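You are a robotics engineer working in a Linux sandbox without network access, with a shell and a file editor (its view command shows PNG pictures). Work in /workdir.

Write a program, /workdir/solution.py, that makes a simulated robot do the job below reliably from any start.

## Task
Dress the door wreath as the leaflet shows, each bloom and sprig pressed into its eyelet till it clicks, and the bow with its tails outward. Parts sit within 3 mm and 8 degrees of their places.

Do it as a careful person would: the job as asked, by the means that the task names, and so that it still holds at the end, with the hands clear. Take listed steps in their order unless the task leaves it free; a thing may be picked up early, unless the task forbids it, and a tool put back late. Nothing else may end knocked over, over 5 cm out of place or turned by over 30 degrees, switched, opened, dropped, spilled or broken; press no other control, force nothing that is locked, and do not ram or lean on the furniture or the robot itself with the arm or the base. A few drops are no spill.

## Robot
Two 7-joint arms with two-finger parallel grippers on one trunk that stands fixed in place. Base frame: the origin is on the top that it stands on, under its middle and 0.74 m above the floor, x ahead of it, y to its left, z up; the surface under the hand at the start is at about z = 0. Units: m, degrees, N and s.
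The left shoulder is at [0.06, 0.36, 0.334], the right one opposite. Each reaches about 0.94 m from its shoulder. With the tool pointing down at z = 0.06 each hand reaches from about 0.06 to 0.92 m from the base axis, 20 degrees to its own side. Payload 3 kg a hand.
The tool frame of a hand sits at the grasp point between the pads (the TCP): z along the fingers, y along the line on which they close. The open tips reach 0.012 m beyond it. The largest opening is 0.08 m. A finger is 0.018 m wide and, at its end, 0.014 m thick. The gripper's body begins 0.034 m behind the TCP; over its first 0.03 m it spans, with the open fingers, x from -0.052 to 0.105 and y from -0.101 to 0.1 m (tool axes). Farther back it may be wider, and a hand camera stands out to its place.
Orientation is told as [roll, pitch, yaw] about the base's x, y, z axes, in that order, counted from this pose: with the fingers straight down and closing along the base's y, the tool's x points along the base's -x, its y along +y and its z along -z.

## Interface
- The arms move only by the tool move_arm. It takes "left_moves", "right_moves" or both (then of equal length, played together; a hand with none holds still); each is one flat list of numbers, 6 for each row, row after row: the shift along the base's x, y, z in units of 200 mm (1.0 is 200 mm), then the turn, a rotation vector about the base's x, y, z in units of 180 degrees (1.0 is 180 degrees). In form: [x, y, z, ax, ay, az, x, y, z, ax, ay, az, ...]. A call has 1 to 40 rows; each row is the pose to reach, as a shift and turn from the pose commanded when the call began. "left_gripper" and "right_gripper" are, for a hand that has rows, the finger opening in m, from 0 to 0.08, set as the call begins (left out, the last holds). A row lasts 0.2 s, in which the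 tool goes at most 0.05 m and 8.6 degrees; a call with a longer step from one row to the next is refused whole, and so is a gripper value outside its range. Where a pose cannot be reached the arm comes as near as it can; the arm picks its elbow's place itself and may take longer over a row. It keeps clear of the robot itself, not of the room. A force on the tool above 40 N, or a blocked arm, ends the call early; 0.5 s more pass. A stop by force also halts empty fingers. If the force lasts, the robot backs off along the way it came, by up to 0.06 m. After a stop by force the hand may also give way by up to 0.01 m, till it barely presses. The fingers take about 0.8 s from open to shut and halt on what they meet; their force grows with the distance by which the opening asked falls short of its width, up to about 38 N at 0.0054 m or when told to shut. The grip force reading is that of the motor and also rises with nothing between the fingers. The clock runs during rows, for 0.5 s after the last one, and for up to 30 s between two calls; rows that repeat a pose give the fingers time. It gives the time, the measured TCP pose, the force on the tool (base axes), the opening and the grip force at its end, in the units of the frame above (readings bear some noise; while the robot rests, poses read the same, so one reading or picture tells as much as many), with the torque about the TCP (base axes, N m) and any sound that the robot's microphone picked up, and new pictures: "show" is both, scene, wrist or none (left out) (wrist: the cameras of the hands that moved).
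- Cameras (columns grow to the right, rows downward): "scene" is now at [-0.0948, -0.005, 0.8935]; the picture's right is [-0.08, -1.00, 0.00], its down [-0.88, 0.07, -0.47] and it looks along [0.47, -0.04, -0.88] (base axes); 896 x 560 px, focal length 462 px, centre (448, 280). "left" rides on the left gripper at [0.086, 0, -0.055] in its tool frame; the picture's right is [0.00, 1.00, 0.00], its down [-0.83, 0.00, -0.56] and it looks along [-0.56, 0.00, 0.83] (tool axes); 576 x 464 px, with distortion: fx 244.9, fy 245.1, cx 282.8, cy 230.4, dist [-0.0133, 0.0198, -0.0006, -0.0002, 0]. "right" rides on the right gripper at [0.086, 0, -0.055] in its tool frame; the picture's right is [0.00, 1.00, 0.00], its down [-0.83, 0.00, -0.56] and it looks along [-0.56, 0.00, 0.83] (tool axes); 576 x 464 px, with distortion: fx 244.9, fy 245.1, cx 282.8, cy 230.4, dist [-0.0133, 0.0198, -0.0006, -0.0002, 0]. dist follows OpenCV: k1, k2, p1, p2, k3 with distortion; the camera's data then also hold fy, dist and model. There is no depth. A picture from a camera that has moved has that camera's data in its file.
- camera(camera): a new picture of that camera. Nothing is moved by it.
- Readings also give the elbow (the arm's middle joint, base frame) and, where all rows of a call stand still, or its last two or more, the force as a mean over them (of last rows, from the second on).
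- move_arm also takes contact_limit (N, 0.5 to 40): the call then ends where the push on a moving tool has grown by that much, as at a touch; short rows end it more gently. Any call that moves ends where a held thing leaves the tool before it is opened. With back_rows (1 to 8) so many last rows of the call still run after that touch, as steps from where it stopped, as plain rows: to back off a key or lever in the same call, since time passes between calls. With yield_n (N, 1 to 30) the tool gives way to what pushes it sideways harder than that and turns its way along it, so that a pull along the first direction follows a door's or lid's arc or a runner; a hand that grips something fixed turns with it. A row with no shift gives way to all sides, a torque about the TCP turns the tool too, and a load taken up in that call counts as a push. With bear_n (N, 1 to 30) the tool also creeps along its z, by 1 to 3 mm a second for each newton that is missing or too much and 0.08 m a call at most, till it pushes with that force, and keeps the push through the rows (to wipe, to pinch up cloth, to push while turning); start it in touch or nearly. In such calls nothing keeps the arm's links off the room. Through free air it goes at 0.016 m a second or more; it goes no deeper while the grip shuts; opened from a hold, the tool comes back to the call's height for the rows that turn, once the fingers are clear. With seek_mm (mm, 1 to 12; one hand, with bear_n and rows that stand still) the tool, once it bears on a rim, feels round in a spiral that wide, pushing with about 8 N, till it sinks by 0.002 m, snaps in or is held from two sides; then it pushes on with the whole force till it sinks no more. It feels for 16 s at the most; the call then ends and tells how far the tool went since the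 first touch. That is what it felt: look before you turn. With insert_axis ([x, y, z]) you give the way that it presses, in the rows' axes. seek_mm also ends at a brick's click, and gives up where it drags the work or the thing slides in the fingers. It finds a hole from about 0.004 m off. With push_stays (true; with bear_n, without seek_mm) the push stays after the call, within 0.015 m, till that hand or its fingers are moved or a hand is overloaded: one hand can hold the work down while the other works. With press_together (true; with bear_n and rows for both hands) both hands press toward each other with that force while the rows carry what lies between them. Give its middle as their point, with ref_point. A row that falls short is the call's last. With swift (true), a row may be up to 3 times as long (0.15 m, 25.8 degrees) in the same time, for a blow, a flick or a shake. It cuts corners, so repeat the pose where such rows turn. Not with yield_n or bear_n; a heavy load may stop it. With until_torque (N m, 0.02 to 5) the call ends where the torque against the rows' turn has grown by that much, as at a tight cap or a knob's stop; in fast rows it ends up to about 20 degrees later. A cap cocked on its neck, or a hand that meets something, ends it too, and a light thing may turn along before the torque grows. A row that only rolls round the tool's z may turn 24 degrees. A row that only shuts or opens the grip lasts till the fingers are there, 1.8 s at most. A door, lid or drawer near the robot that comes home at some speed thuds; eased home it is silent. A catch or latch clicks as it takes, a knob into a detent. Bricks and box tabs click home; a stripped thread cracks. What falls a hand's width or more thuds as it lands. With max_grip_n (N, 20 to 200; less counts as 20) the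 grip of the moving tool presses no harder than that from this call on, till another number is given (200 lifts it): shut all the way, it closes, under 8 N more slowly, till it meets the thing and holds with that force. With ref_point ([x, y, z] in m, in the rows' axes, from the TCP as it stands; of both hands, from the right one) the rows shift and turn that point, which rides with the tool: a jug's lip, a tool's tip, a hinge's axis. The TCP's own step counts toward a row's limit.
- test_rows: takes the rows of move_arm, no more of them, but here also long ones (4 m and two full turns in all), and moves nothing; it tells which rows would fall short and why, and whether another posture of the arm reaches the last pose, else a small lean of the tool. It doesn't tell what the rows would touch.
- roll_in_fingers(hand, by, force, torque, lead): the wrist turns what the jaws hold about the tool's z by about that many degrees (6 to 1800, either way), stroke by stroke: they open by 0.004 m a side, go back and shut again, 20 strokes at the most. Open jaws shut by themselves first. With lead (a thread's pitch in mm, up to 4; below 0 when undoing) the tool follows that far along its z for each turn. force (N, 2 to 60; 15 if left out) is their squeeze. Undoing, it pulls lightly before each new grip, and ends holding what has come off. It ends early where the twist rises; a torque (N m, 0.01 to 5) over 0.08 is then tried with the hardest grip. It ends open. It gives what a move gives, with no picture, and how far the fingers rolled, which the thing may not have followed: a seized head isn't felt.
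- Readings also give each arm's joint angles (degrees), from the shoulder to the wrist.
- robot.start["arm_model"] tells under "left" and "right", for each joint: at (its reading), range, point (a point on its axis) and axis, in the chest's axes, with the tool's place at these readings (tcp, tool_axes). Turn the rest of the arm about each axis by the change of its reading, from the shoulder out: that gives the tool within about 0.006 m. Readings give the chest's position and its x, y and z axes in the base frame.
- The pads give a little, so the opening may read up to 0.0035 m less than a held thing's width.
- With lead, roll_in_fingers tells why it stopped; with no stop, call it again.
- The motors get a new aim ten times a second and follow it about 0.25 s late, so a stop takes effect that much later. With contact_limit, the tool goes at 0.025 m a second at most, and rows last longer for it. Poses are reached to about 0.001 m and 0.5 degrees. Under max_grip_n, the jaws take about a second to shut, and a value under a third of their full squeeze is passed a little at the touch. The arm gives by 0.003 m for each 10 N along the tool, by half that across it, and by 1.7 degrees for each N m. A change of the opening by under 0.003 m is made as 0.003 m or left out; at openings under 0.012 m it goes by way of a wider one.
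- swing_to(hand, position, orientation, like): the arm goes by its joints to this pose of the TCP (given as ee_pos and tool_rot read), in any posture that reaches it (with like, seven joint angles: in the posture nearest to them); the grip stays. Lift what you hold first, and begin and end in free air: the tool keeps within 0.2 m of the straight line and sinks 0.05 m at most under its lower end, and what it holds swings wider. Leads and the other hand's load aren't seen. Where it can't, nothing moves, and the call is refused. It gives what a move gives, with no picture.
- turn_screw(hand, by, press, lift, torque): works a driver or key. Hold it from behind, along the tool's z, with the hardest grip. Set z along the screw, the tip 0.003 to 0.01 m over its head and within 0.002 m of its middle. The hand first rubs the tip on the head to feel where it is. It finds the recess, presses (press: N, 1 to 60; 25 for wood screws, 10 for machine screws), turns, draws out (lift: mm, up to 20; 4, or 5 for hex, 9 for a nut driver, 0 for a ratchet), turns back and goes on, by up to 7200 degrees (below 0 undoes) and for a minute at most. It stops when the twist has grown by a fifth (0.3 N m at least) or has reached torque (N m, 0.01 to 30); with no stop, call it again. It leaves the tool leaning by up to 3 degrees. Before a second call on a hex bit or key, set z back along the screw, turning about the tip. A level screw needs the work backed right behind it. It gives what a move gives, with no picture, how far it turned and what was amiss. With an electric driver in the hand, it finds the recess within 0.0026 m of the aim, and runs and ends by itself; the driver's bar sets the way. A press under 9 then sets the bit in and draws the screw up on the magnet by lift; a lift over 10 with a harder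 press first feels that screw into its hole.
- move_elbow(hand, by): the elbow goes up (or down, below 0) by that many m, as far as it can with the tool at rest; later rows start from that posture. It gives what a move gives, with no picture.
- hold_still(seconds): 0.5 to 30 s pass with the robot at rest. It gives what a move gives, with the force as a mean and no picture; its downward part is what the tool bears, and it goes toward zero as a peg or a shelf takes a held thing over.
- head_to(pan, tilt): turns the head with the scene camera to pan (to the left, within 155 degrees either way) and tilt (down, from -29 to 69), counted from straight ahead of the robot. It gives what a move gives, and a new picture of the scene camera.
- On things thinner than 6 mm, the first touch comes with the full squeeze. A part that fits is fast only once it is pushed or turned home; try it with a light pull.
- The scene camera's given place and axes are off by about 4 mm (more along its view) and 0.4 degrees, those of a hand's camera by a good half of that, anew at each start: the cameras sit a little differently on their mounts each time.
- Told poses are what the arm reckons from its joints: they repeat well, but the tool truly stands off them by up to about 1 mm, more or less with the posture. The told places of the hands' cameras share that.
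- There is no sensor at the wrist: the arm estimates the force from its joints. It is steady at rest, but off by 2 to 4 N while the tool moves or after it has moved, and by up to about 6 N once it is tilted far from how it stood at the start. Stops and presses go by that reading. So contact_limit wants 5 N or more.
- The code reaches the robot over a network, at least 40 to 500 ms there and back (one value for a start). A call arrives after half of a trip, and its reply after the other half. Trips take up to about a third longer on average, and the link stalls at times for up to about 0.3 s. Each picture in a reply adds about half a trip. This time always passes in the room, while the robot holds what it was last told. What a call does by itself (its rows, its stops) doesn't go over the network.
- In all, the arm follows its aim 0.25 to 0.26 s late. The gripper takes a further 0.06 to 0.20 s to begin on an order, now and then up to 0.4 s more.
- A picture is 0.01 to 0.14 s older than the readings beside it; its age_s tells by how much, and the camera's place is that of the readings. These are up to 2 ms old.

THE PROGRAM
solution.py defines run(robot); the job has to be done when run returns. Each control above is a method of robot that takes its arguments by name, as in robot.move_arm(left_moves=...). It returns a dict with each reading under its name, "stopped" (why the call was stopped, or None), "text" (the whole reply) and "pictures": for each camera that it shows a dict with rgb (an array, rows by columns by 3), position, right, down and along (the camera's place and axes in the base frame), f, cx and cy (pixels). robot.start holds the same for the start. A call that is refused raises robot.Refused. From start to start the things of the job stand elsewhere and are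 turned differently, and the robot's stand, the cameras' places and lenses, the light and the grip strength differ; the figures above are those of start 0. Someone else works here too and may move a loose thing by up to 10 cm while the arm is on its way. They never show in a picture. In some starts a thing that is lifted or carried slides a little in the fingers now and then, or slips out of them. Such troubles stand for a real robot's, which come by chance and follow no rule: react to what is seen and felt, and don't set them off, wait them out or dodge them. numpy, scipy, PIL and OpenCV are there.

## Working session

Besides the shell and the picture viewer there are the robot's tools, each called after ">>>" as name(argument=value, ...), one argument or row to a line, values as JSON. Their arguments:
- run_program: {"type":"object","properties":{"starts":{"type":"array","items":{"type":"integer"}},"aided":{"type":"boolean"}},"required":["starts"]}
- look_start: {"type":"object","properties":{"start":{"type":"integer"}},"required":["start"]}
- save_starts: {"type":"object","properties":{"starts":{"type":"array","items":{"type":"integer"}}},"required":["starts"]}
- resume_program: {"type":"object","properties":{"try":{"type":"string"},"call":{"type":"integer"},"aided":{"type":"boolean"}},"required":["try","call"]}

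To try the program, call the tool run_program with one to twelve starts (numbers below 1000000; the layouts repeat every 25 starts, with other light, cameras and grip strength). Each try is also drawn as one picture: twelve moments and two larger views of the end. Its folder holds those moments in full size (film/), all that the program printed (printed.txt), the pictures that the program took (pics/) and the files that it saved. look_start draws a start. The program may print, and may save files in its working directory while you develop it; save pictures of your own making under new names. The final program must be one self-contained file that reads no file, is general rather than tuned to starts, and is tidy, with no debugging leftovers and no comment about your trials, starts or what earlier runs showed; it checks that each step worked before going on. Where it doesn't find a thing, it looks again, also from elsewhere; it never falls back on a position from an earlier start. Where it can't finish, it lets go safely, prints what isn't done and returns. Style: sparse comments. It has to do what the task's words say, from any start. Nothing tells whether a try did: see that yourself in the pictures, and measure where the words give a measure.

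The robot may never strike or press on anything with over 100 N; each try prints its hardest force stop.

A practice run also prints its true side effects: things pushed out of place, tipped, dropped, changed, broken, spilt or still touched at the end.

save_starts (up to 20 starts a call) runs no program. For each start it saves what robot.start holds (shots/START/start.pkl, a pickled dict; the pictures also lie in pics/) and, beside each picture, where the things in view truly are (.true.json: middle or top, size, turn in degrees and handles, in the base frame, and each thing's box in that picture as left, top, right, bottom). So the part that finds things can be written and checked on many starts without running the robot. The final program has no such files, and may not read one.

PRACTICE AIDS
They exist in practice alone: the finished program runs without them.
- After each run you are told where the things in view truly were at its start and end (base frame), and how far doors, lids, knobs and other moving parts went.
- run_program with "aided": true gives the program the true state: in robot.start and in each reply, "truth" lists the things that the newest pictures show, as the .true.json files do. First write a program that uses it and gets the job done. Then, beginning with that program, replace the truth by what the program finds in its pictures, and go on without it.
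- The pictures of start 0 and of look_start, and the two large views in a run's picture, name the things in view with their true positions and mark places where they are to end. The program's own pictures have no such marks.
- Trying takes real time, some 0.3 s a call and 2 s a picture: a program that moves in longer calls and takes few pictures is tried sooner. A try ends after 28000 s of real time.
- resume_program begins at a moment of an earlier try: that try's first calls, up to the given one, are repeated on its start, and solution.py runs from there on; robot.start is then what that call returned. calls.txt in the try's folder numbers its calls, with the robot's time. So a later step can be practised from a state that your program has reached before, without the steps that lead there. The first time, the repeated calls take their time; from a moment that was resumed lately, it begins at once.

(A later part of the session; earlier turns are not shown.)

```bash
cd /workdir && sed -n 1,420p solution.py
```

```text
"""Dresses the door wreath: bow, sprigs, red roses, pompoms and pink roses, in the leaflet's order."""
import itertools
from collections import namedtuple

import cv2
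import numpy as np
from scipy.optimize import least_squares, minimize
from scipy.spatial.transform import Rotation

HANDS = ('left', 'right')
OTHER = {'left': 'right', 'right': 'left'}
X, Y, Z = np.eye(3)
DOWN = np.diag([-1.0, 1.0, -1.0])
norm = np.linalg.norm
rad = np.radians


class Setback(Exception):
    """A step did not work out."""


class Missing(Setback):
    """A close look does not show the part that was expected."""


# A picture or a fit that yields nothing usable counts as a setback too.
FAULTS = (Setback, ValueError, IndexError, cv2.error)


def spin(axis, angle):
    angle = np.asarray(angle, float)
    out = np.zeros(angle.shape + (3, 3))
    i, j = (axis + 1) % 3, (axis + 2) % 3
    out[..., axis, axis] = 1
    out[..., i, i] = out[..., j, j] = np.cos(angle)
    out[..., j, i] = np.sin(angle)
    out[..., i, j] = -out[..., j, i]
    return out


def rotation(vector):
    return Rotation.from_rotvec(vector).as_matrix()


def rotvec(matrix):
    return Rotation.from_matrix(matrix).as_rotvec()


def frame(position=(0, 0, 0), axes=np.eye(3)):
    position, axes = np.asarray(position, float), np.asarray(axes)
    out = np.zeros(np.broadcast_shapes(position.shape[:-1], axes.shape[:-2]) + (4, 4))
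    out[..., :3, :3], out[..., :3, 3], out[..., 3, 3] = axes, position, 1
    return out


def inverse(pose):
    return np.linalg.inv(pose)


def carry(pose, points):
    return np.asarray(points) @ np.swapaxes(pose[..., :3, :3], -1, -2) + pose[..., None, :3, 3]


def shifted(pose, by):
    out = np.array(pose)
    out[..., :3, 3] += by
    return out


def blend(a, b, share):
    turn = rotation(share * rotvec(b[:3, :3] @ a[:3, :3].T))
    return frame(a[:3, 3] + share * (b[:3, 3] - a[:3, 3]), turn @ a[:3, :3])


def apart(a, b):
    return norm(a[:3, 3] - b[:3, 3]), norm(rotvec(b[:3, :3] @ a[:3, :3].T))


def leaning(pose):
    return np.arccos(np.clip(pose[..., 2, 2], -1, 1))


def heading(pose):
    return np.arctan2(pose[..., 1, 0], pose[..., 0, 0])


def lattice(*axes):
    return np.array(list(itertools.product(*axes)), float)


# ---------------------------------------------------------------- arms

SHOULDER = {'left': np.array([0.06, 0.36, 0.334]), 'right': np.array([0.06, -0.36, 0.334])}
SENSE = {'left': np.array([-1, 1, -1, 1, -1, 1, -1]), 'right': np.ones(7)}
UPPER, FORE, WRIST = np.array([0.0825, 0, 0.316]), np.array([-0.0825, 0, 0.384]), np.array([-0.088, 0, 0.207])
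LOW = rad([-164, -99, -164, 42, -164, -33, -209])
HIGH = rad([164, 99, 164, 174, 164, 179, 119])


def links(hand, joints):
    """Frames of the seven links; the last one is the tool's."""
    joints = np.asarray(joints) * SENSE[hand]
    axes, place, out = np.eye(3), SHOULDER[hand], []
    for i in range(7):
        axes = axes @ spin(1 if i % 2 else 2, joints[..., i])
        out.append(frame(place, axes))
        if i in (2, 3, 5):
            place = place + axes @ {2: UPPER, 3: FORE, 5: WRIST}[i]
    return out


def spare(joints):
    return np.minimum(joints - LOW, HIGH - joints)


def postures(hand, tool, last=rad(np.arange(-204, 116, 3.0))):
    """All joint sets within the limits that give this tool pose, for the given angles of the last joint."""
    last = last * SENSE[hand][6]
    sixth = tool[:3, :3] @ spin(2, -last)
    span = tool[:3, 3] - sixth @ WRIST - SHOULDER[hand]
    a, b = norm(UPPER), norm(FORE)
    found = []
    with np.errstate(invalid='ignore'):
        q4 = np.arccos(((span ** 2).sum(1) - a * a - b * b) / (2 * a * b))
        q4 += np.arctan2(UPPER[0], UPPER[2]) - np.arctan2(FORE[0], FORE[2])
        span4, span6 = spin(1, -q4) @ UPPER + FORE, np.einsum('nji,nj->ni', sixth, span)
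        fold = np.arccos(span4[:, 2] / np.hypot(span6[:, 0], span6[:, 2]))
        for side in (1, -1):
            q6 = side * fold - np.arctan2(span6[:, 0], span6[:, 2])
            span5 = np.einsum('nij,nj->ni', spin(1, q6), span6)
            q5 = np.arctan2(0, span4[:, 0]) - np.arctan2(span5[:, 1], span5[:, 0])
            m = sixth @ spin(1, -q6) @ spin(2, -q5) @ spin(1, -q4)
            for s in (1, -1):
                q = np.c_[np.arctan2(s * m[:, 1, 2], s * m[:, 0, 2]), s * np.arccos(np.clip(m[:, 2, 2], -1, 1)),
                          np.arctan2(s * m[:, 2, 1], -s * m[:, 2, 0]), q4, q5, q6]
                found.append(np.c_[(q + np.pi) % (2 * np.pi) - np.pi, last] * SENSE[hand])
        found = np.concatenate(found)
        return found[spare(found).min(1) > rad(2)]


def follow(hand, joints, goal, steps=4):
    """Joint sets along a straight tool path, each nearest to the one before; None where it leaves the reach."""
    start, path = links(hand, joints)[6], [joints]
    for i in range(1, steps + 1):
        options = postures(hand, blend(start, goal, i / steps), path[-1][6] + rad(np.arange(-24, 24.1, 1.0)))
        change = norm(options - path[-1], axis=1)
        if not len(options) or change.min() > 0.45:
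            return None
        path.append(options[(change + 0.003 / spare(options).min(1)).argmin()])


# ---------------------------------------------------------------- clearance and paths

# Balls (link, x, y, z, radius) that cover the right arm; the left one is its mirror image.
ARM = np.array([
    (0, 0, -.08, 0, .06), (0, 0, -.03, 0, .06), (0, 0, -.035, -.07, .058), (0, 0, 0, -.12, .06), (0, 0, 0, -.17, .06),
    (1, 0, .08, 0, .06), (1, 0, .03, 0, .06), (1, 0, .035, .07, .058), (1, 0, 0, .12, .06), (1, 0, 0, .17, .06),
    (2, 0, 0, .22, .06), (2, .035, .025, .275, .058), (2, .0825, .063, .316, .06), (2, .0825, .02, .316, .056),
    (3, 0, -.02, 0, .056), (3, 0, -.063, 0, .06), (3, -.045, -.025, .04, .058), (3, -.0825, 0, .095, .06),
    (4, 0, 0, -.23, .06), (4, 0, .045, -.18, .045), (4, 0, .078, -.135, .035), (4, 0, .088, -.095, .033),
    (4, 0, .092, -.055, .036), (4, 0, .082, 0, .049), (4, 0, .035, 0, .052),
    (5, 0, -.005, 0, .05), (5, -.088, 0, -.035, .048), (5, -.088, 0, .015, .048), (5, -.045, 0, 0, .05),
    (6, 0, 0, -.135, .047)])
PALM = np.array([(0, y, -.07, .035) for y in (-.07, -.035, 0, .035, .07)] +
                [(.092, 0, -.06, .022), (.055, 0, -.085, .018), (-.035, 0, -.062, .025)])
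ARM_LINK = ARM[:, 0].astype(int)
BALL_LINK = np.r_[ARM_LINK, [7] * len(PALM)]
BALL_RADIUS = np.r_[ARM[:, 4], PALM[:, 3]]
PALM_SPARE = np.array([.047, .038, .034, .038, .047, .033, .034, .039])
PALM_SKIN = np.vstack([
    lattice((-.02, 0, .02), np.linspace(-.1, .1, 13), [-.035], [.001]),
    lattice((-.03, .03), np.linspace(-.1, .1, 7), (-.058, -.1), [.002]),
    lattice([-.051], (-.017, 0, .017), (-.041, -.062, -.084), [.002]),
    lattice([-.036], (-.017, .017), [-.041], [.002]), PALM[:-1]])
FINGER_SKIN = np.vstack([
    lattice((-.009, 0, .009), (.001, .0135), (.0115, .002, -.008), [.0005]),
    lattice((-.01, .01), [.02], [-.02], [.001]), lattice((-.01, .01), [.026], [-.032], [.001])])

# A box, or with a bend a disc or ring of that mean radius; its edges are rounded by the pad.
Solid = namedtuple('Solid', 'pose half pad bend', defaults=(0.0, None))


def distance(solid, points):
    local = np.abs((points - solid.pose[:3, 3]) @ solid.pose[:3, :3])
    if solid.bend is not None:
        local[..., 0] = np.abs(np.hypot(local[..., 0], local[..., 1]) - solid.bend)
        local[..., 1] = 0
    local -= solid.half
    return norm(np.maximum(local, 0), axis=-1) + np.minimum(local.max(-1), 0) - solid.pad


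def clearance(solids, points, radii, most):
    """Smallest gap, up to `most`, between each set of balls and the solids."""
    sets = points.reshape((-1,) + points.shape[-2:])
    middles = (sets.min(1) + sets.max(1)) / 2
    reach = (norm(sets - middles[:, None], axis=-1) + radii).max(1)
    gap = np.full(len(sets), most)
    for solid in solids:
        near = distance(solid, middles) - reach < gap
        if near.any():
            gap[near] = np.minimum(gap[near], (distance(solid, sets[near]) - radii).min(1))
    return gap.reshape(points.shape[:-2])


def hand_skin(opening):
    finger = FINGER_SKIN + [0, opening / 2, 0, 0]
    return np.vstack([PALM_SKIN, finger, finger * [1, -1, 1, 1]])


def skin_gap(solids, tools, skin, most=0.03):
    return clearance(solids, carry(tools, skin[:, :3]), skin[:, 3], most)


def arm_balls(hand, joints):
    frames = links(hand, joints)
    centres = ARM[:, 1:4] * [1, SENSE[hand][0], 1]
    return np.concatenate([carry(frames[i], centres[ARM_LINK == i]) for i in range(7)] +
                          [carry(frames[6], PALM[:, :3])], -2)


def base_solids(hand):
    foot = SHOULDER[hand] * [1, 1, 0]
    return [Solid(frame(foot + [-.06, 0, 0]), (.07, .074, .001), .02),
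            Solid(frame(foot), (.045, 1, .125), .02, 0), Solid(frame(foot + [-.07, 0, 0]), (.06, .04, .1), .025)]


MAST = [Solid(frame(), (.048, 1, .085), .005, 0), Solid(frame((-.01, 0, .095)), (.08, .028, .011), .005),
        Solid(frame((-.075, 0, .5), spin(1, rad(-10.6))), (.016, .016, .41), .008),
        Solid(frame((-.12, 0, .93)), (.06, .06, .05), .03)]
ROBOT = [Solid(frame((-.06, 0, .45)), (.02, .012, .45), .01)] + base_solids('left') + base_solids('right')
OWN_MARGIN = 0.034


class Space:
    """What one arm has to keep clear of, with its hand at a given opening and load."""

    def __init__(self, hand, solids, other_joints, skin):
        self.hand, self.skin, self.solids = hand, skin, solids + MAST + ROBOT
        self.other = arm_balls(OTHER[hand], other_joints)

    def hand_gap(self, tools, most=0.03):
        return skin_gap(self.solids, tools, self.skin, most)

    def base_gap(self, tools):
        """Spare room of the hand beyond what the robot keeps from its own body."""
        return np.minimum(clearance(ROBOT, carry(tools, PALM[:, :3]), PALM[:, 3] + PALM_SPARE, 0.05),
                          skin_gap(ROBOT, tools, self.skin[len(PALM_SKIN):][:2 * len(FINGER_SKIN)], 0.08) - 0.03)

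    def tightness(self, tools, margin):
        """Cost of the hand's nearness to things; infinite where it comes within the margin."""
        base = self.base_gap(tools)
        gap = np.zeros(len(tools))
        if (base > 0).any():
            gap[base > 0] = self.hand_gap(tools[base > 0], 0.012)
        return np.where(gap > margin, 0.005 / (np.maximum(gap, 0) + 0.001) + 0.004 / (np.abs(base) + 0.003), np.inf)

    def body_gap(self, joints):
        """Spare room of the arm's links; below zero a posture is not used."""
        balls = arm_balls(self.hand, joints)
        outer, inner, moving = BALL_LINK >= 4, BALL_LINK <= 1, (BALL_LINK >= 2) & (BALL_LINK < 7)
        palm, forearm, lower = BALL_LINK == 7, BALL_LINK == 4, moving & (BALL_LINK >= 3)
        return np.min([
            self.base_gap(links(self.hand, joints)[6]),
            clearance(self.solids, balls[:, moving], BALL_RADIUS[moving], 0.08) - 0.012,
            clearance(ROBOT, balls[:, lower], BALL_RADIUS[lower], 0.1) - OWN_MARGIN,
            self.between(balls[:, outer], BALL_RADIUS[outer], balls[:, inner], BALL_RADIUS[inner]) - OWN_MARGIN + 0.004,
            self.between(balls[:, ~inner], BALL_RADIUS[~inner], self.other[None], BALL_RADIUS) - OWN_MARGIN + 0.004,
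            self.between(balls[:, palm], BALL_RADIUS[palm], balls[:, forearm], BALL_RADIUS[forearm])], 0)

    @staticmethod
    def between(a, a_radii, b, b_radii):
        square = (a * a).sum(-1)[:, :, None] + (b * b).sum(-1)[:, None] - 2 * a @ np.swapaxes(b, 1, 2)
        return (np.sqrt(np.maximum(square, 0)) - a_radii[:, None] - b_radii).min((1, 2))

    def ranked(self, tool, near=None, pull=0.05):
        """Usable postures for a tool pose with their costs, the best first."""
        options = postures(self.hand, tool)
        if not len(options):
            return options, np.zeros(0)
        gap = self.body_gap(options)
        cost = (0.05 / (spare(options) + 0.02)).sum(1) + 0.008 / (np.maximum(gap, 0) + 0.005)
        cost += 0.25 * options[:, 2] ** 2 + 0.08 * options[:, 4] ** 2 + 0.03 / (np.abs(options[:, 1]) + 0.05)
        if near is not None:
            cost += pull * norm(options - near, axis=1)
        order = [i for i in cost.argsort() if gap[i] > 0]
        return options[order], cost[order]

    def route(self, start, goal, seed=0):
        """Chain of straight joint moves, from two random trees that grow toward each other."""
        ends = np.array([start, goal])
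        body_need = np.minimum(self.body_gap(ends) - 0.002, 0.004) - 0.004
        hand_need = np.minimum(self.hand_gap(links(self.hand, ends)[6]) - 0.002, 0.012) - 0.012
        weights = np.array([.7, .7, .5, .55, .3, .3, .12])
        random = np.random.default_rng(seed)

        def advance(a, b):
            line = np.linspace(a, b, int(np.abs(b - a) @ weights / 0.018) + 3)
            ease = np.clip(1 - norm(line[:, None] - ends, axis=-1) / 0.35, 0, 1)
            free = ((self.body_gap(line) > 0.004 + (ease * body_need).min(1)) &
                    (self.hand_gap(links(self.hand, line)[6], 0.013) > 0.012 + (ease * hand_need).min(1)))
            return (b, True) if free.all() else (line[int(free.argmin() * 0.7)], False)

        def grow(tree, toward):
            branch = min(tree, key=lambda chain: norm((chain[-1] - toward) * weights))
            reached, arrived = advance(branch[-1], toward)
            tree.append(branch + [reached])
            return arrived

        if seed == 0 and advance(start, goal)[1]:
            return [goal]
        trees = [[start]], [[goal]]
        for i in range(400):
            share = np.clip(random.uniform() + random.normal(0, 0.4, 7), 0, 1)
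            noise = random.choice([0.1, 0.3, 0.7]) * (random.normal(size=7) - [0, .6, 0, .4, 0, 0, 0])
            grow(trees[i % 2], np.clip(start + share * (goal - start) + noise, LOW + 0.05, HIGH - 0.05))
            if grow(trees[1 - i % 2], trees[i % 2][-1][-1]):
                break
        else:
            raise Setback('no clear way for the %s arm' % self.hand)
        chain = trees[0][-1] + trees[1][-1][-2::-1]
        for _ in range(4):
            for i in range(len(chain) - 2, 0, -1):
                before, after = chain[i - 1], chain[i + 1]
                if len(chain) > 3 - (seed == 0) and advance(before, after)[1]:
                    del chain[i]
                    continue
                middle = np.clip(chain[i], np.minimum(before, after), np.maximum(before, after))
                for pull in (middle, (before + after) / 2) if seed == 0 else ():
                    nearer = chain[i] + 0.4 * (pull - chain[i])
                    if advance(before, nearer)[1] and advance(nearer, after)[1]:
                        chain[i] = nearer
        return chain[1:]


# ---------------------------------------------------------------- moving

class Arms:
    """The robot's calls, with the commanded poses kept track of."""

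    def __init__(self, robot):
        self.robot, self.reply, self.heard = robot, robot.start, ''
        self.aim = {hand: self.tool(hand) for hand in HANDS}

    def tool(self, hand):
        axes = Rotation.from_euler('xyz', self.reply[hand + '_tool_rot'], degrees=True).as_matrix() @ DOWN
        return frame(self.reply[hand + '_ee_pos'], axes)

    def joints(self, hand):
        return rad(self.reply[hand + '_joint angles'])

    def force(self, hand):
        return np.array(self.reply[hand + '_force'])

    def width(self, hand):
        return self.reply[hand + '_grip_width']

    def rows(self, hand, goals, step):
        poses = [self.aim[hand]]
        for goal in goals:
            start = poses[-1]
            length, angle = apart(start, goal)
            count = max(1, int(np.ceil(max(length / step, angle / rad(6)))))
            poses += [blend(start, goal, i / count) for i in range(1, count + 1)]
        return poses[1:]

    def numbers(self, hand, poses):
        base = self.aim[hand]
        return [float(v) for pose in poses for v in
                np.r_[(pose[:3, 3] - base[:3, 3]) / 0.2, rotvec(pose[:3, :3] @ base[:3, :3].T) / np.pi]]

    def reaches(self, hand, *goals):
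        reply = self.robot.test_rows(**{hand + '_moves': self.numbers(hand, self.rows(hand, goals, 0.005)[:40])})
        return 'fall short' not in reply['text']

    def go(self, hand, *goals, step=0.015, hold=0, opening=None, show='none', **options):
        """Straight tool moves; true unless the call was stopped or fell well short."""
        poses = self.rows(hand, goals or [self.aim[hand]], step)
        poses += poses[-1:] * hold
        if opening is not None:
            options[hand + '_gripper'] = float(opening)
        while poses:
            batch, poses = poses[:40], poses[40:]
            self.reply = self.robot.move_arm(**{hand + '_moves': self.numbers(hand, batch)},
                                             show='none' if poses else show, **options)
            self.aim[hand], self.heard = batch[-1], self.heard + self.reply['text']
            astray = apart(self.aim[hand], self.tool(hand))[0] > 0.01
            if self.reply['stopped'] or astray or 'bear_n' in options:
                self.aim[hand] = self.tool(hand)
                return not self.reply['stopped'] and not astray
        return True

    def swing(self, hand, goal):
        """One straight joint move, in halves where the tool would stray from its chord or the robot refuses it."""
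        start = self.joints(hand)
        track = links(hand, np.linspace(start, goal, 9))[6][:, :3, 3]
        stray = norm(track - np.linspace(track[0], track[-1], 9), axis=1).max()
        tool = links(hand, goal)[6]
        angles = Rotation.from_matrix(tool[:3, :3] @ DOWN).as_euler('xyz', degrees=True)
        if stray < 0.12 and track[:, 2].min() > track[[0, -1], 2].min() - 0.03:
            try:
                self.reply = self.robot.swing_to(hand=hand, position=tool[:3, 3].tolist(), orientation=angles.tolist(),
                                                 like=np.degrees(goal).tolist())
                self.aim[hand] = self.tool(hand) if self.reply['stopped'] else tool
                if self.reply['stopped']:
                    raise Setback(self.reply['stopped'])
                return
            except self.robot.Refused:
                if np.abs(goal - start).max() < rad(15):
                    raise
        self.swing(hand, (start + goal) / 2)
        self.swing(hand, goal)

    def travel(self, space, goal):
        for seed in range(3):
            try:
                for joints in space.route(self.joints(space.hand), goal, seed):
                    self.swing(space.hand, joints)
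                return
            except self.robot.Refused:
```

```bash
cd /workdir && sed -n 1441,1739p solution.py
```

```text
# ---------------------------------------------------------------- the job

class Job(Planner):
    def come_to(self, hand, stop):
        try:
            self.travel(hand, stop.joints)
        except Setback:
            self.shunned.append(stop.tool)
            raise

    def approach(self, part):
        """Brings the open hand above a part; gives the plan, the pose that it was made for and the pictures taken."""
        pictures = []
        if part.pegged:
            part.pose = stance(part.centre * [1, 1, 0] + CORE + BOARD_FLOOR * Z, 0, 0)
        else:
            for _ in range(2):
                for picture in self.view(HANDS, part.centre, pictures):
                    self.spot(picture, part)
                    pictures.append(picture)
            if not pictures:
                raise Setback('no hand gets a look at the %s' % part.kind)
            self.measure(pictures, part)
        for _ in range(3):
            planned, plan = part.pose, self.plan_grip(part, self.world.things(part)) or self.make_room(part)
            self.come_to(plan.hand, plan.stop)
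            hover = shifted(plan.stop.tool, HOVER * Z)
            self.arms.go(plan.hand, hover, opening=OPENING[part.kind], hold=1, show='wrist')
            pictures.append(self.picture(plan.hand))
            if part.pegged:
                self.spot(pictures[-1], part)
                part.pose = stance(part.centre * [1, 1, 0] + CORE + BOARD_FLOOR * Z, 0, 0)
            self.measure(pictures, part)
            if (norm(core(planned) - part.centre) < (0.012 if part.pegged else 0.004) and
                    planned[:3, 2] @ part.pose[:3, 2] > np.cos(rad(8))):
                break
        return plan, planned, pictures

    def make_room(self, part):
        """Sets aside the loose parts that keep the hands from this one, and plans its grip anew."""
        world = self.world
        plan = not self.making_room and self.plan_grip(part, world.fixtures())
        self.making_room = True
        for other in list(world.parts) if plan else []:
            if other is not part and skin_gap([other.solid()], plan.stop.tool, hand_skin(OPENING[part.kind])) < 0.008:
                self.grasp(other)
                self.lift()
                self.set_down(part.centre)
        plan = plan and self.plan_grip(part, world.things(part))
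        if not plan:
            raise Setback('the %s is out of reach' % part.kind)
        return plan

    def grasp(self, part):
        """Shuts the fingers on a part; true if the grip is one that can press it home."""
        arms = self.arms
        plan, planned, pictures = self.approach(part)
        hand = plan.hand

        def target():
            pose = part.pose
            if part.kind != 'bow':
                pose = frame(pose[:3, 3], rotation(np.cross(planned[:3, 2], pose[:3, 2])) @ planned[:3, :3])
            return pose @ plan.grip if plan.true else shifted(plan.stop.tool, part.centre - core(planned))

        def way_down(height):
            for give in (0, 0.0025, 0.005):
                goal = shifted(target(), give * outward(part.centre))
                if arms.reaches(hand, shifted(goal, height * Z), goal):
                    return shifted(goal, height * Z), goal

        way = way_down(HOVER)
        if way:
            arms.go(hand, way[0], shifted(way[1], NEAR * Z), show='wrist', step=0.02)
            self.measure(pictures + [self.picture(hand)], part)
            way = way_down(NEAR)
        if way:
            arms.go(hand, *way, step=0.005, contact_limit=8)
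        if not way or apart(arms.aim[hand], way[1])[0] > 0.002:
            self.shunned.append(plan.stop.tool)
            raise Setback('the %s hand does not get down to the %s' % (hand, part.kind))
        arms.go(hand, opening=0)
        self.held, self.grip = part, inverse(part.pose) @ arms.tool(hand)
        self.world.parts.remove(part)
        self.check_hold()
        return plan.true and abs(arms.width(hand) - WIDTH[part.kind]) < 0.005

    def check_hold(self):
        if self.held and self.arms.width(self.hand) < 0.003:
            kind, self.held = self.held.kind, None
            raise Setback('the %s is not in the fingers' % kind)

    def rise(self, goal, **options):
        """Raises the hand to a pose, or to one farther out where the robot's own body is in the way."""
        for give in (0, 0.01, 0.025):
            if self.arms.go(self.hand, shifted(goal, give * outward(goal[:3, 3])), **options):
                break

    def lift(self, height=HOVER):
        start = self.arms.aim[self.hand]
        self.arms.go(self.hand, shifted(start, 0.018 * Z), step=0.006)
        self.rise(shifted(start, height * Z), show='wrist')
        self.check_hold()
        return self.picture(self.hand)

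    def loosen(self):
        arms, hand = self.arms, self.hand
        arms.go(hand, shifted(arms.tool(hand), 0.0003 * Z))
        arms.go(hand, opening=min(max(arms.width(hand), WIDTH[self.held.kind]) + 0.009, 0.08), hold=1)

    def let_go(self):
        self.held.place(self.arms.tool(self.hand) @ inverse(self.grip))
        self.held.pegged = False
        self.loosen()
        self.held = None
        return self.lift()

    def above(self, seat, height):
        """Tool pose that holds the part upright with its tip so high over a seat."""
        pose = self.arms.aim[self.hand] @ inverse(self.grip)
        upright = rotation(np.cross(pose[:3, 2], Z)) @ pose[:3, :3]
        if seat == 0:
            upright = self.world.seat(0)[:3, :3]
        return frame(carry(self.world.ring, SEATS)[seat] + height * Z, upright) @ self.grip

    def depth(self):
        """How far the held part's tip is below the ring's top."""
        return RING_TOP - (self.arms.tool(self.hand) @ inverse(self.grip))[2, 3]

    def enter(self, stop, seat):
        """Brings the held part's stem into the mouth of an eyelet; true if it went in."""
        arms, world, hand = self.arms, self.world, self.hand
        self.come_to(hand, stop)
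        if not arms.reaches(hand, self.above(seat, -SEATED_DEPTH)):
            self.shunned.append(stop.tool)
            return False
        if not world.filled:
            arms.go(hand, shifted(arms.aim[hand], -0.05 * world.ring[:3, 0]), show='wrist')
            picture = self.picture(hand)
            self.feel(picture)
            if self.check_ring(picture, seat) < 3:
                raise Setback('the ring is not where it was')
        for height in (0.045, 0.012):
            arms.go(hand, self.above(seat, height), show='wrist')
            self.check_hold()
            picture = self.picture(hand)
            if self.feel(picture) < 0.3:
                raise Setback('the %s has turned in the fingers' % self.held.kind)
            if self.check_ring(picture, seat) < 3 and not self.seated_show(picture):
                raise Setback('the ring is not where it was')
        arms.go(hand, self.above(seat, 0.004), step=0.005)
        arms.go(hand, self.above(seat, -0.0045), step=0.003, contact_limit=7)
        self.check_hold()
        if self.depth() < 0.0018:
            arms.go(hand, hold=1, bear_n=8, seek_mm=4, insert_axis=[0, 0, -1])
        return self.depth() > 0.0018

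    def press(self, seat):
        """Presses the held part till it clicks, with a fresh grip if need be, and lets go; true if it sits home."""
        arms, world, hand, part = self.arms, self.world, self.hand, self.held
        stroke = SEATED_DEPTH - self.depth() + ARM_GIVE
        arms.go(hand, shifted(arms.tool(hand), -stroke * Z), step=0.003, contact_limit=26)
        for _ in range(2):
            if 'snap' not in arms.heard:
                self.loosen()
                arms.go(hand, opening=0)
                self.check_hold()
                arms.go(hand, shifted(arms.tool(hand), -0.016 * Z), step=0.001, contact_limit=30)
        clicked, picture = 'snap' in arms.heard, self.let_go()
        if not clicked:
            world.parts.append(part)
            return False
        world.filled.add(seat)
        self.check_ring(picture, seat)
        fit, share = self.sights([picture], part)[0].match(part.pose)
        if share > 0.5 and fit < 0.3:
            raise Setback('the %s does not show in its eyelet' % part.kind)
        return True

    def put_down(self, tool):
        """Lowers the held part toward a tool pose till it touches, and leaves it there."""
        part = self.held
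        self.arms.go(self.hand, tool, step=0.002, contact_limit=6)
        self.check_hold()
        self.let_go()
        self.world.parts.append(part)

    def set_down(self, shun=None):
        stop = self.plan_rest(shun)
        if not stop:
            raise Setback('no room to set the %s down' % self.held.kind)
        self.come_to(self.hand, stop)
        self.arms.go(self.hand, shifted(stop.tool, 0.016 * Z))
        self.put_down(stop.tool)

    def insert(self):
        """Carries the held part into the mouth of a free eyelet; gives that seat, or None."""
        for _ in range(3):
            plan = self.plan_seat(self.hand, self.held.kind, self.grip, self.arms.joints(self.hand))
            if not plan:
                break
            if self.enter(*plan):
                return plan[1]
            self.lift(0.06)

    def fit(self, part):
        """Takes a part to its eyelet, setting it down in between where the grip has to change."""
        for attempt in range(5):
            self.making_room = False
            true = self.grasp(part)
            seat, self.arms.heard = self.world.seat_under(part), ''
            if seat is None and self.feel(self.lift()) > 0.3 and true:
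                seat = self.insert()
            if seat is None:
                self.set_down(part.centre if attempt == 2 else None)
            elif self.press(seat):
                return
        raise Setback('the %s does not go in' % part.kind)

    def fit_next(self, kind):
        world = self.world
        parts = [part for part in world.parts if part.kind == kind]
        if not parts:
            raise Setback('no %s in sight' % kind)
        side = 1 if self.hand == 'left' else -1
        part = min(parts, key=lambda part: (part.failures, part.pegged, side * (part.centre[1] - world.ring[1, 3]) < 0))
        seen = part.centre
        try:
            self.fit(part)
        except Setback as setback:
            part.failures, part.pegged = part.failures + 1, False
            if isinstance(setback, Missing):
                world.doubts.append((kind, seen))
                part.pose = None
            raise

    def clear_hand(self):
        """Raises the working hand off the table and puts down what it holds."""
        arms, hand = self.arms, self.hand
        if not hand:
            return
        self.rise(shifted(arms.tool(hand), max(0.12 - arms.tool(hand)[2, 3], 0) * Z), step=0.008)
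        try:
            self.check_hold()
            if self.held:
                self.set_down()
        except (*FAULTS, self.robot.Refused):
            if self.held and arms.width(hand) > 0.003:
                self.put_down(shifted(arms.tool(hand), (0.01 - arms.tool(hand)[2, 3]) * Z))
        self.held = None
        arms.go(hand, opening=AJAR)

    def look_again(self, everywhere):
        """Clears the hand and looks the table over: closely where the hand was and, if asked, in its hidden corners."""
        (_, right), (far, left) = self.world.table
        spots = [self.arms.tool(self.hand)[:3, 3]] if self.hand else []
        if everywhere:
            spots += [(0.05, shoulder[1] + side) for shoulder in SHOULDER.values() for side in (0.2, -0.2)]
            spots += [(far - 0.2, left - 0.15), (far - 0.2, right + 0.15)]
        self.clear_hand()
        self.survey(spots)

    def persist(self, times, step, *arguments):
        """Tries a step till it works, with a fresh look after each setback."""
        for attempt in range(times):
            try:
                if attempt:
                    self.look_again(attempt % 3 == 0)
                return step(*arguments)
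            except (*FAULTS, self.robot.Refused) as setback:
                print('Setback:', setback)
        raise Setback('%d attempts in a row failed' % times)

    def dress(self):
        world = self.world
        self.prepare()
        self.survey()
        for part in world.parts:
            part.pegged = part.kind != 'bow' and bool(on_board(world.boards, part.centre, -0.02))
        self.persist(5, self.calibrate)
        for kind in ORDER:
            while world.free(kind):
                self.persist(12, self.fit_next, kind)

    def withdraw(self):
        self.clear_hand()
        self.use(None)


def run(robot):
    job = Job(robot)
    for stage in (job.dress, job.withdraw):
        try:
            stage()
        except (*FAULTS, robot.Refused) as setback:
            print('Stopped:', setback)
    for kind in ORDER:
        if job.world.free(kind):
            print('Not done: %d x %s' % (len(job.world.free(kind)), kind))
```

```bash
cd /workdir && ls; ls runs 2>/dev/null | tail -5; python -m pyflakes solution.py 2>&1 | head
```

```text
K
L
S
band.pkl
body.py
build.py
cal0.npy
cal1.py
dev.py
e1.py
e2.py
e3.py
e4.py
e5.py
e6.py
e7.py
e8.py
ed.py
ends.py
fits.pkl
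kin.py
lib0.py
loose.py
m.py
mock.py
mv.py
off.py
pics
probe_end.py
probe_res.pkl
rp.py
runs
shape.py
shots
solution.py
src
src_021
src_025
src_026
src_028
src_032
src_039
start0
surv.pkl
t.py
t1.py
t10.py
t11.py
t12.py
t13.py
t14.py
t15.py
t16.py
t17.py
t18.py
t19.py
t2.py
t20.py
t21.py
t3.py
t4.py
t5.py
t6.py
t7.py
t8.py
t9.py
util.py
v
039_start146
039_start148
039_start149
040_start146
041_start130
python3.13: No module named pyflakes
```

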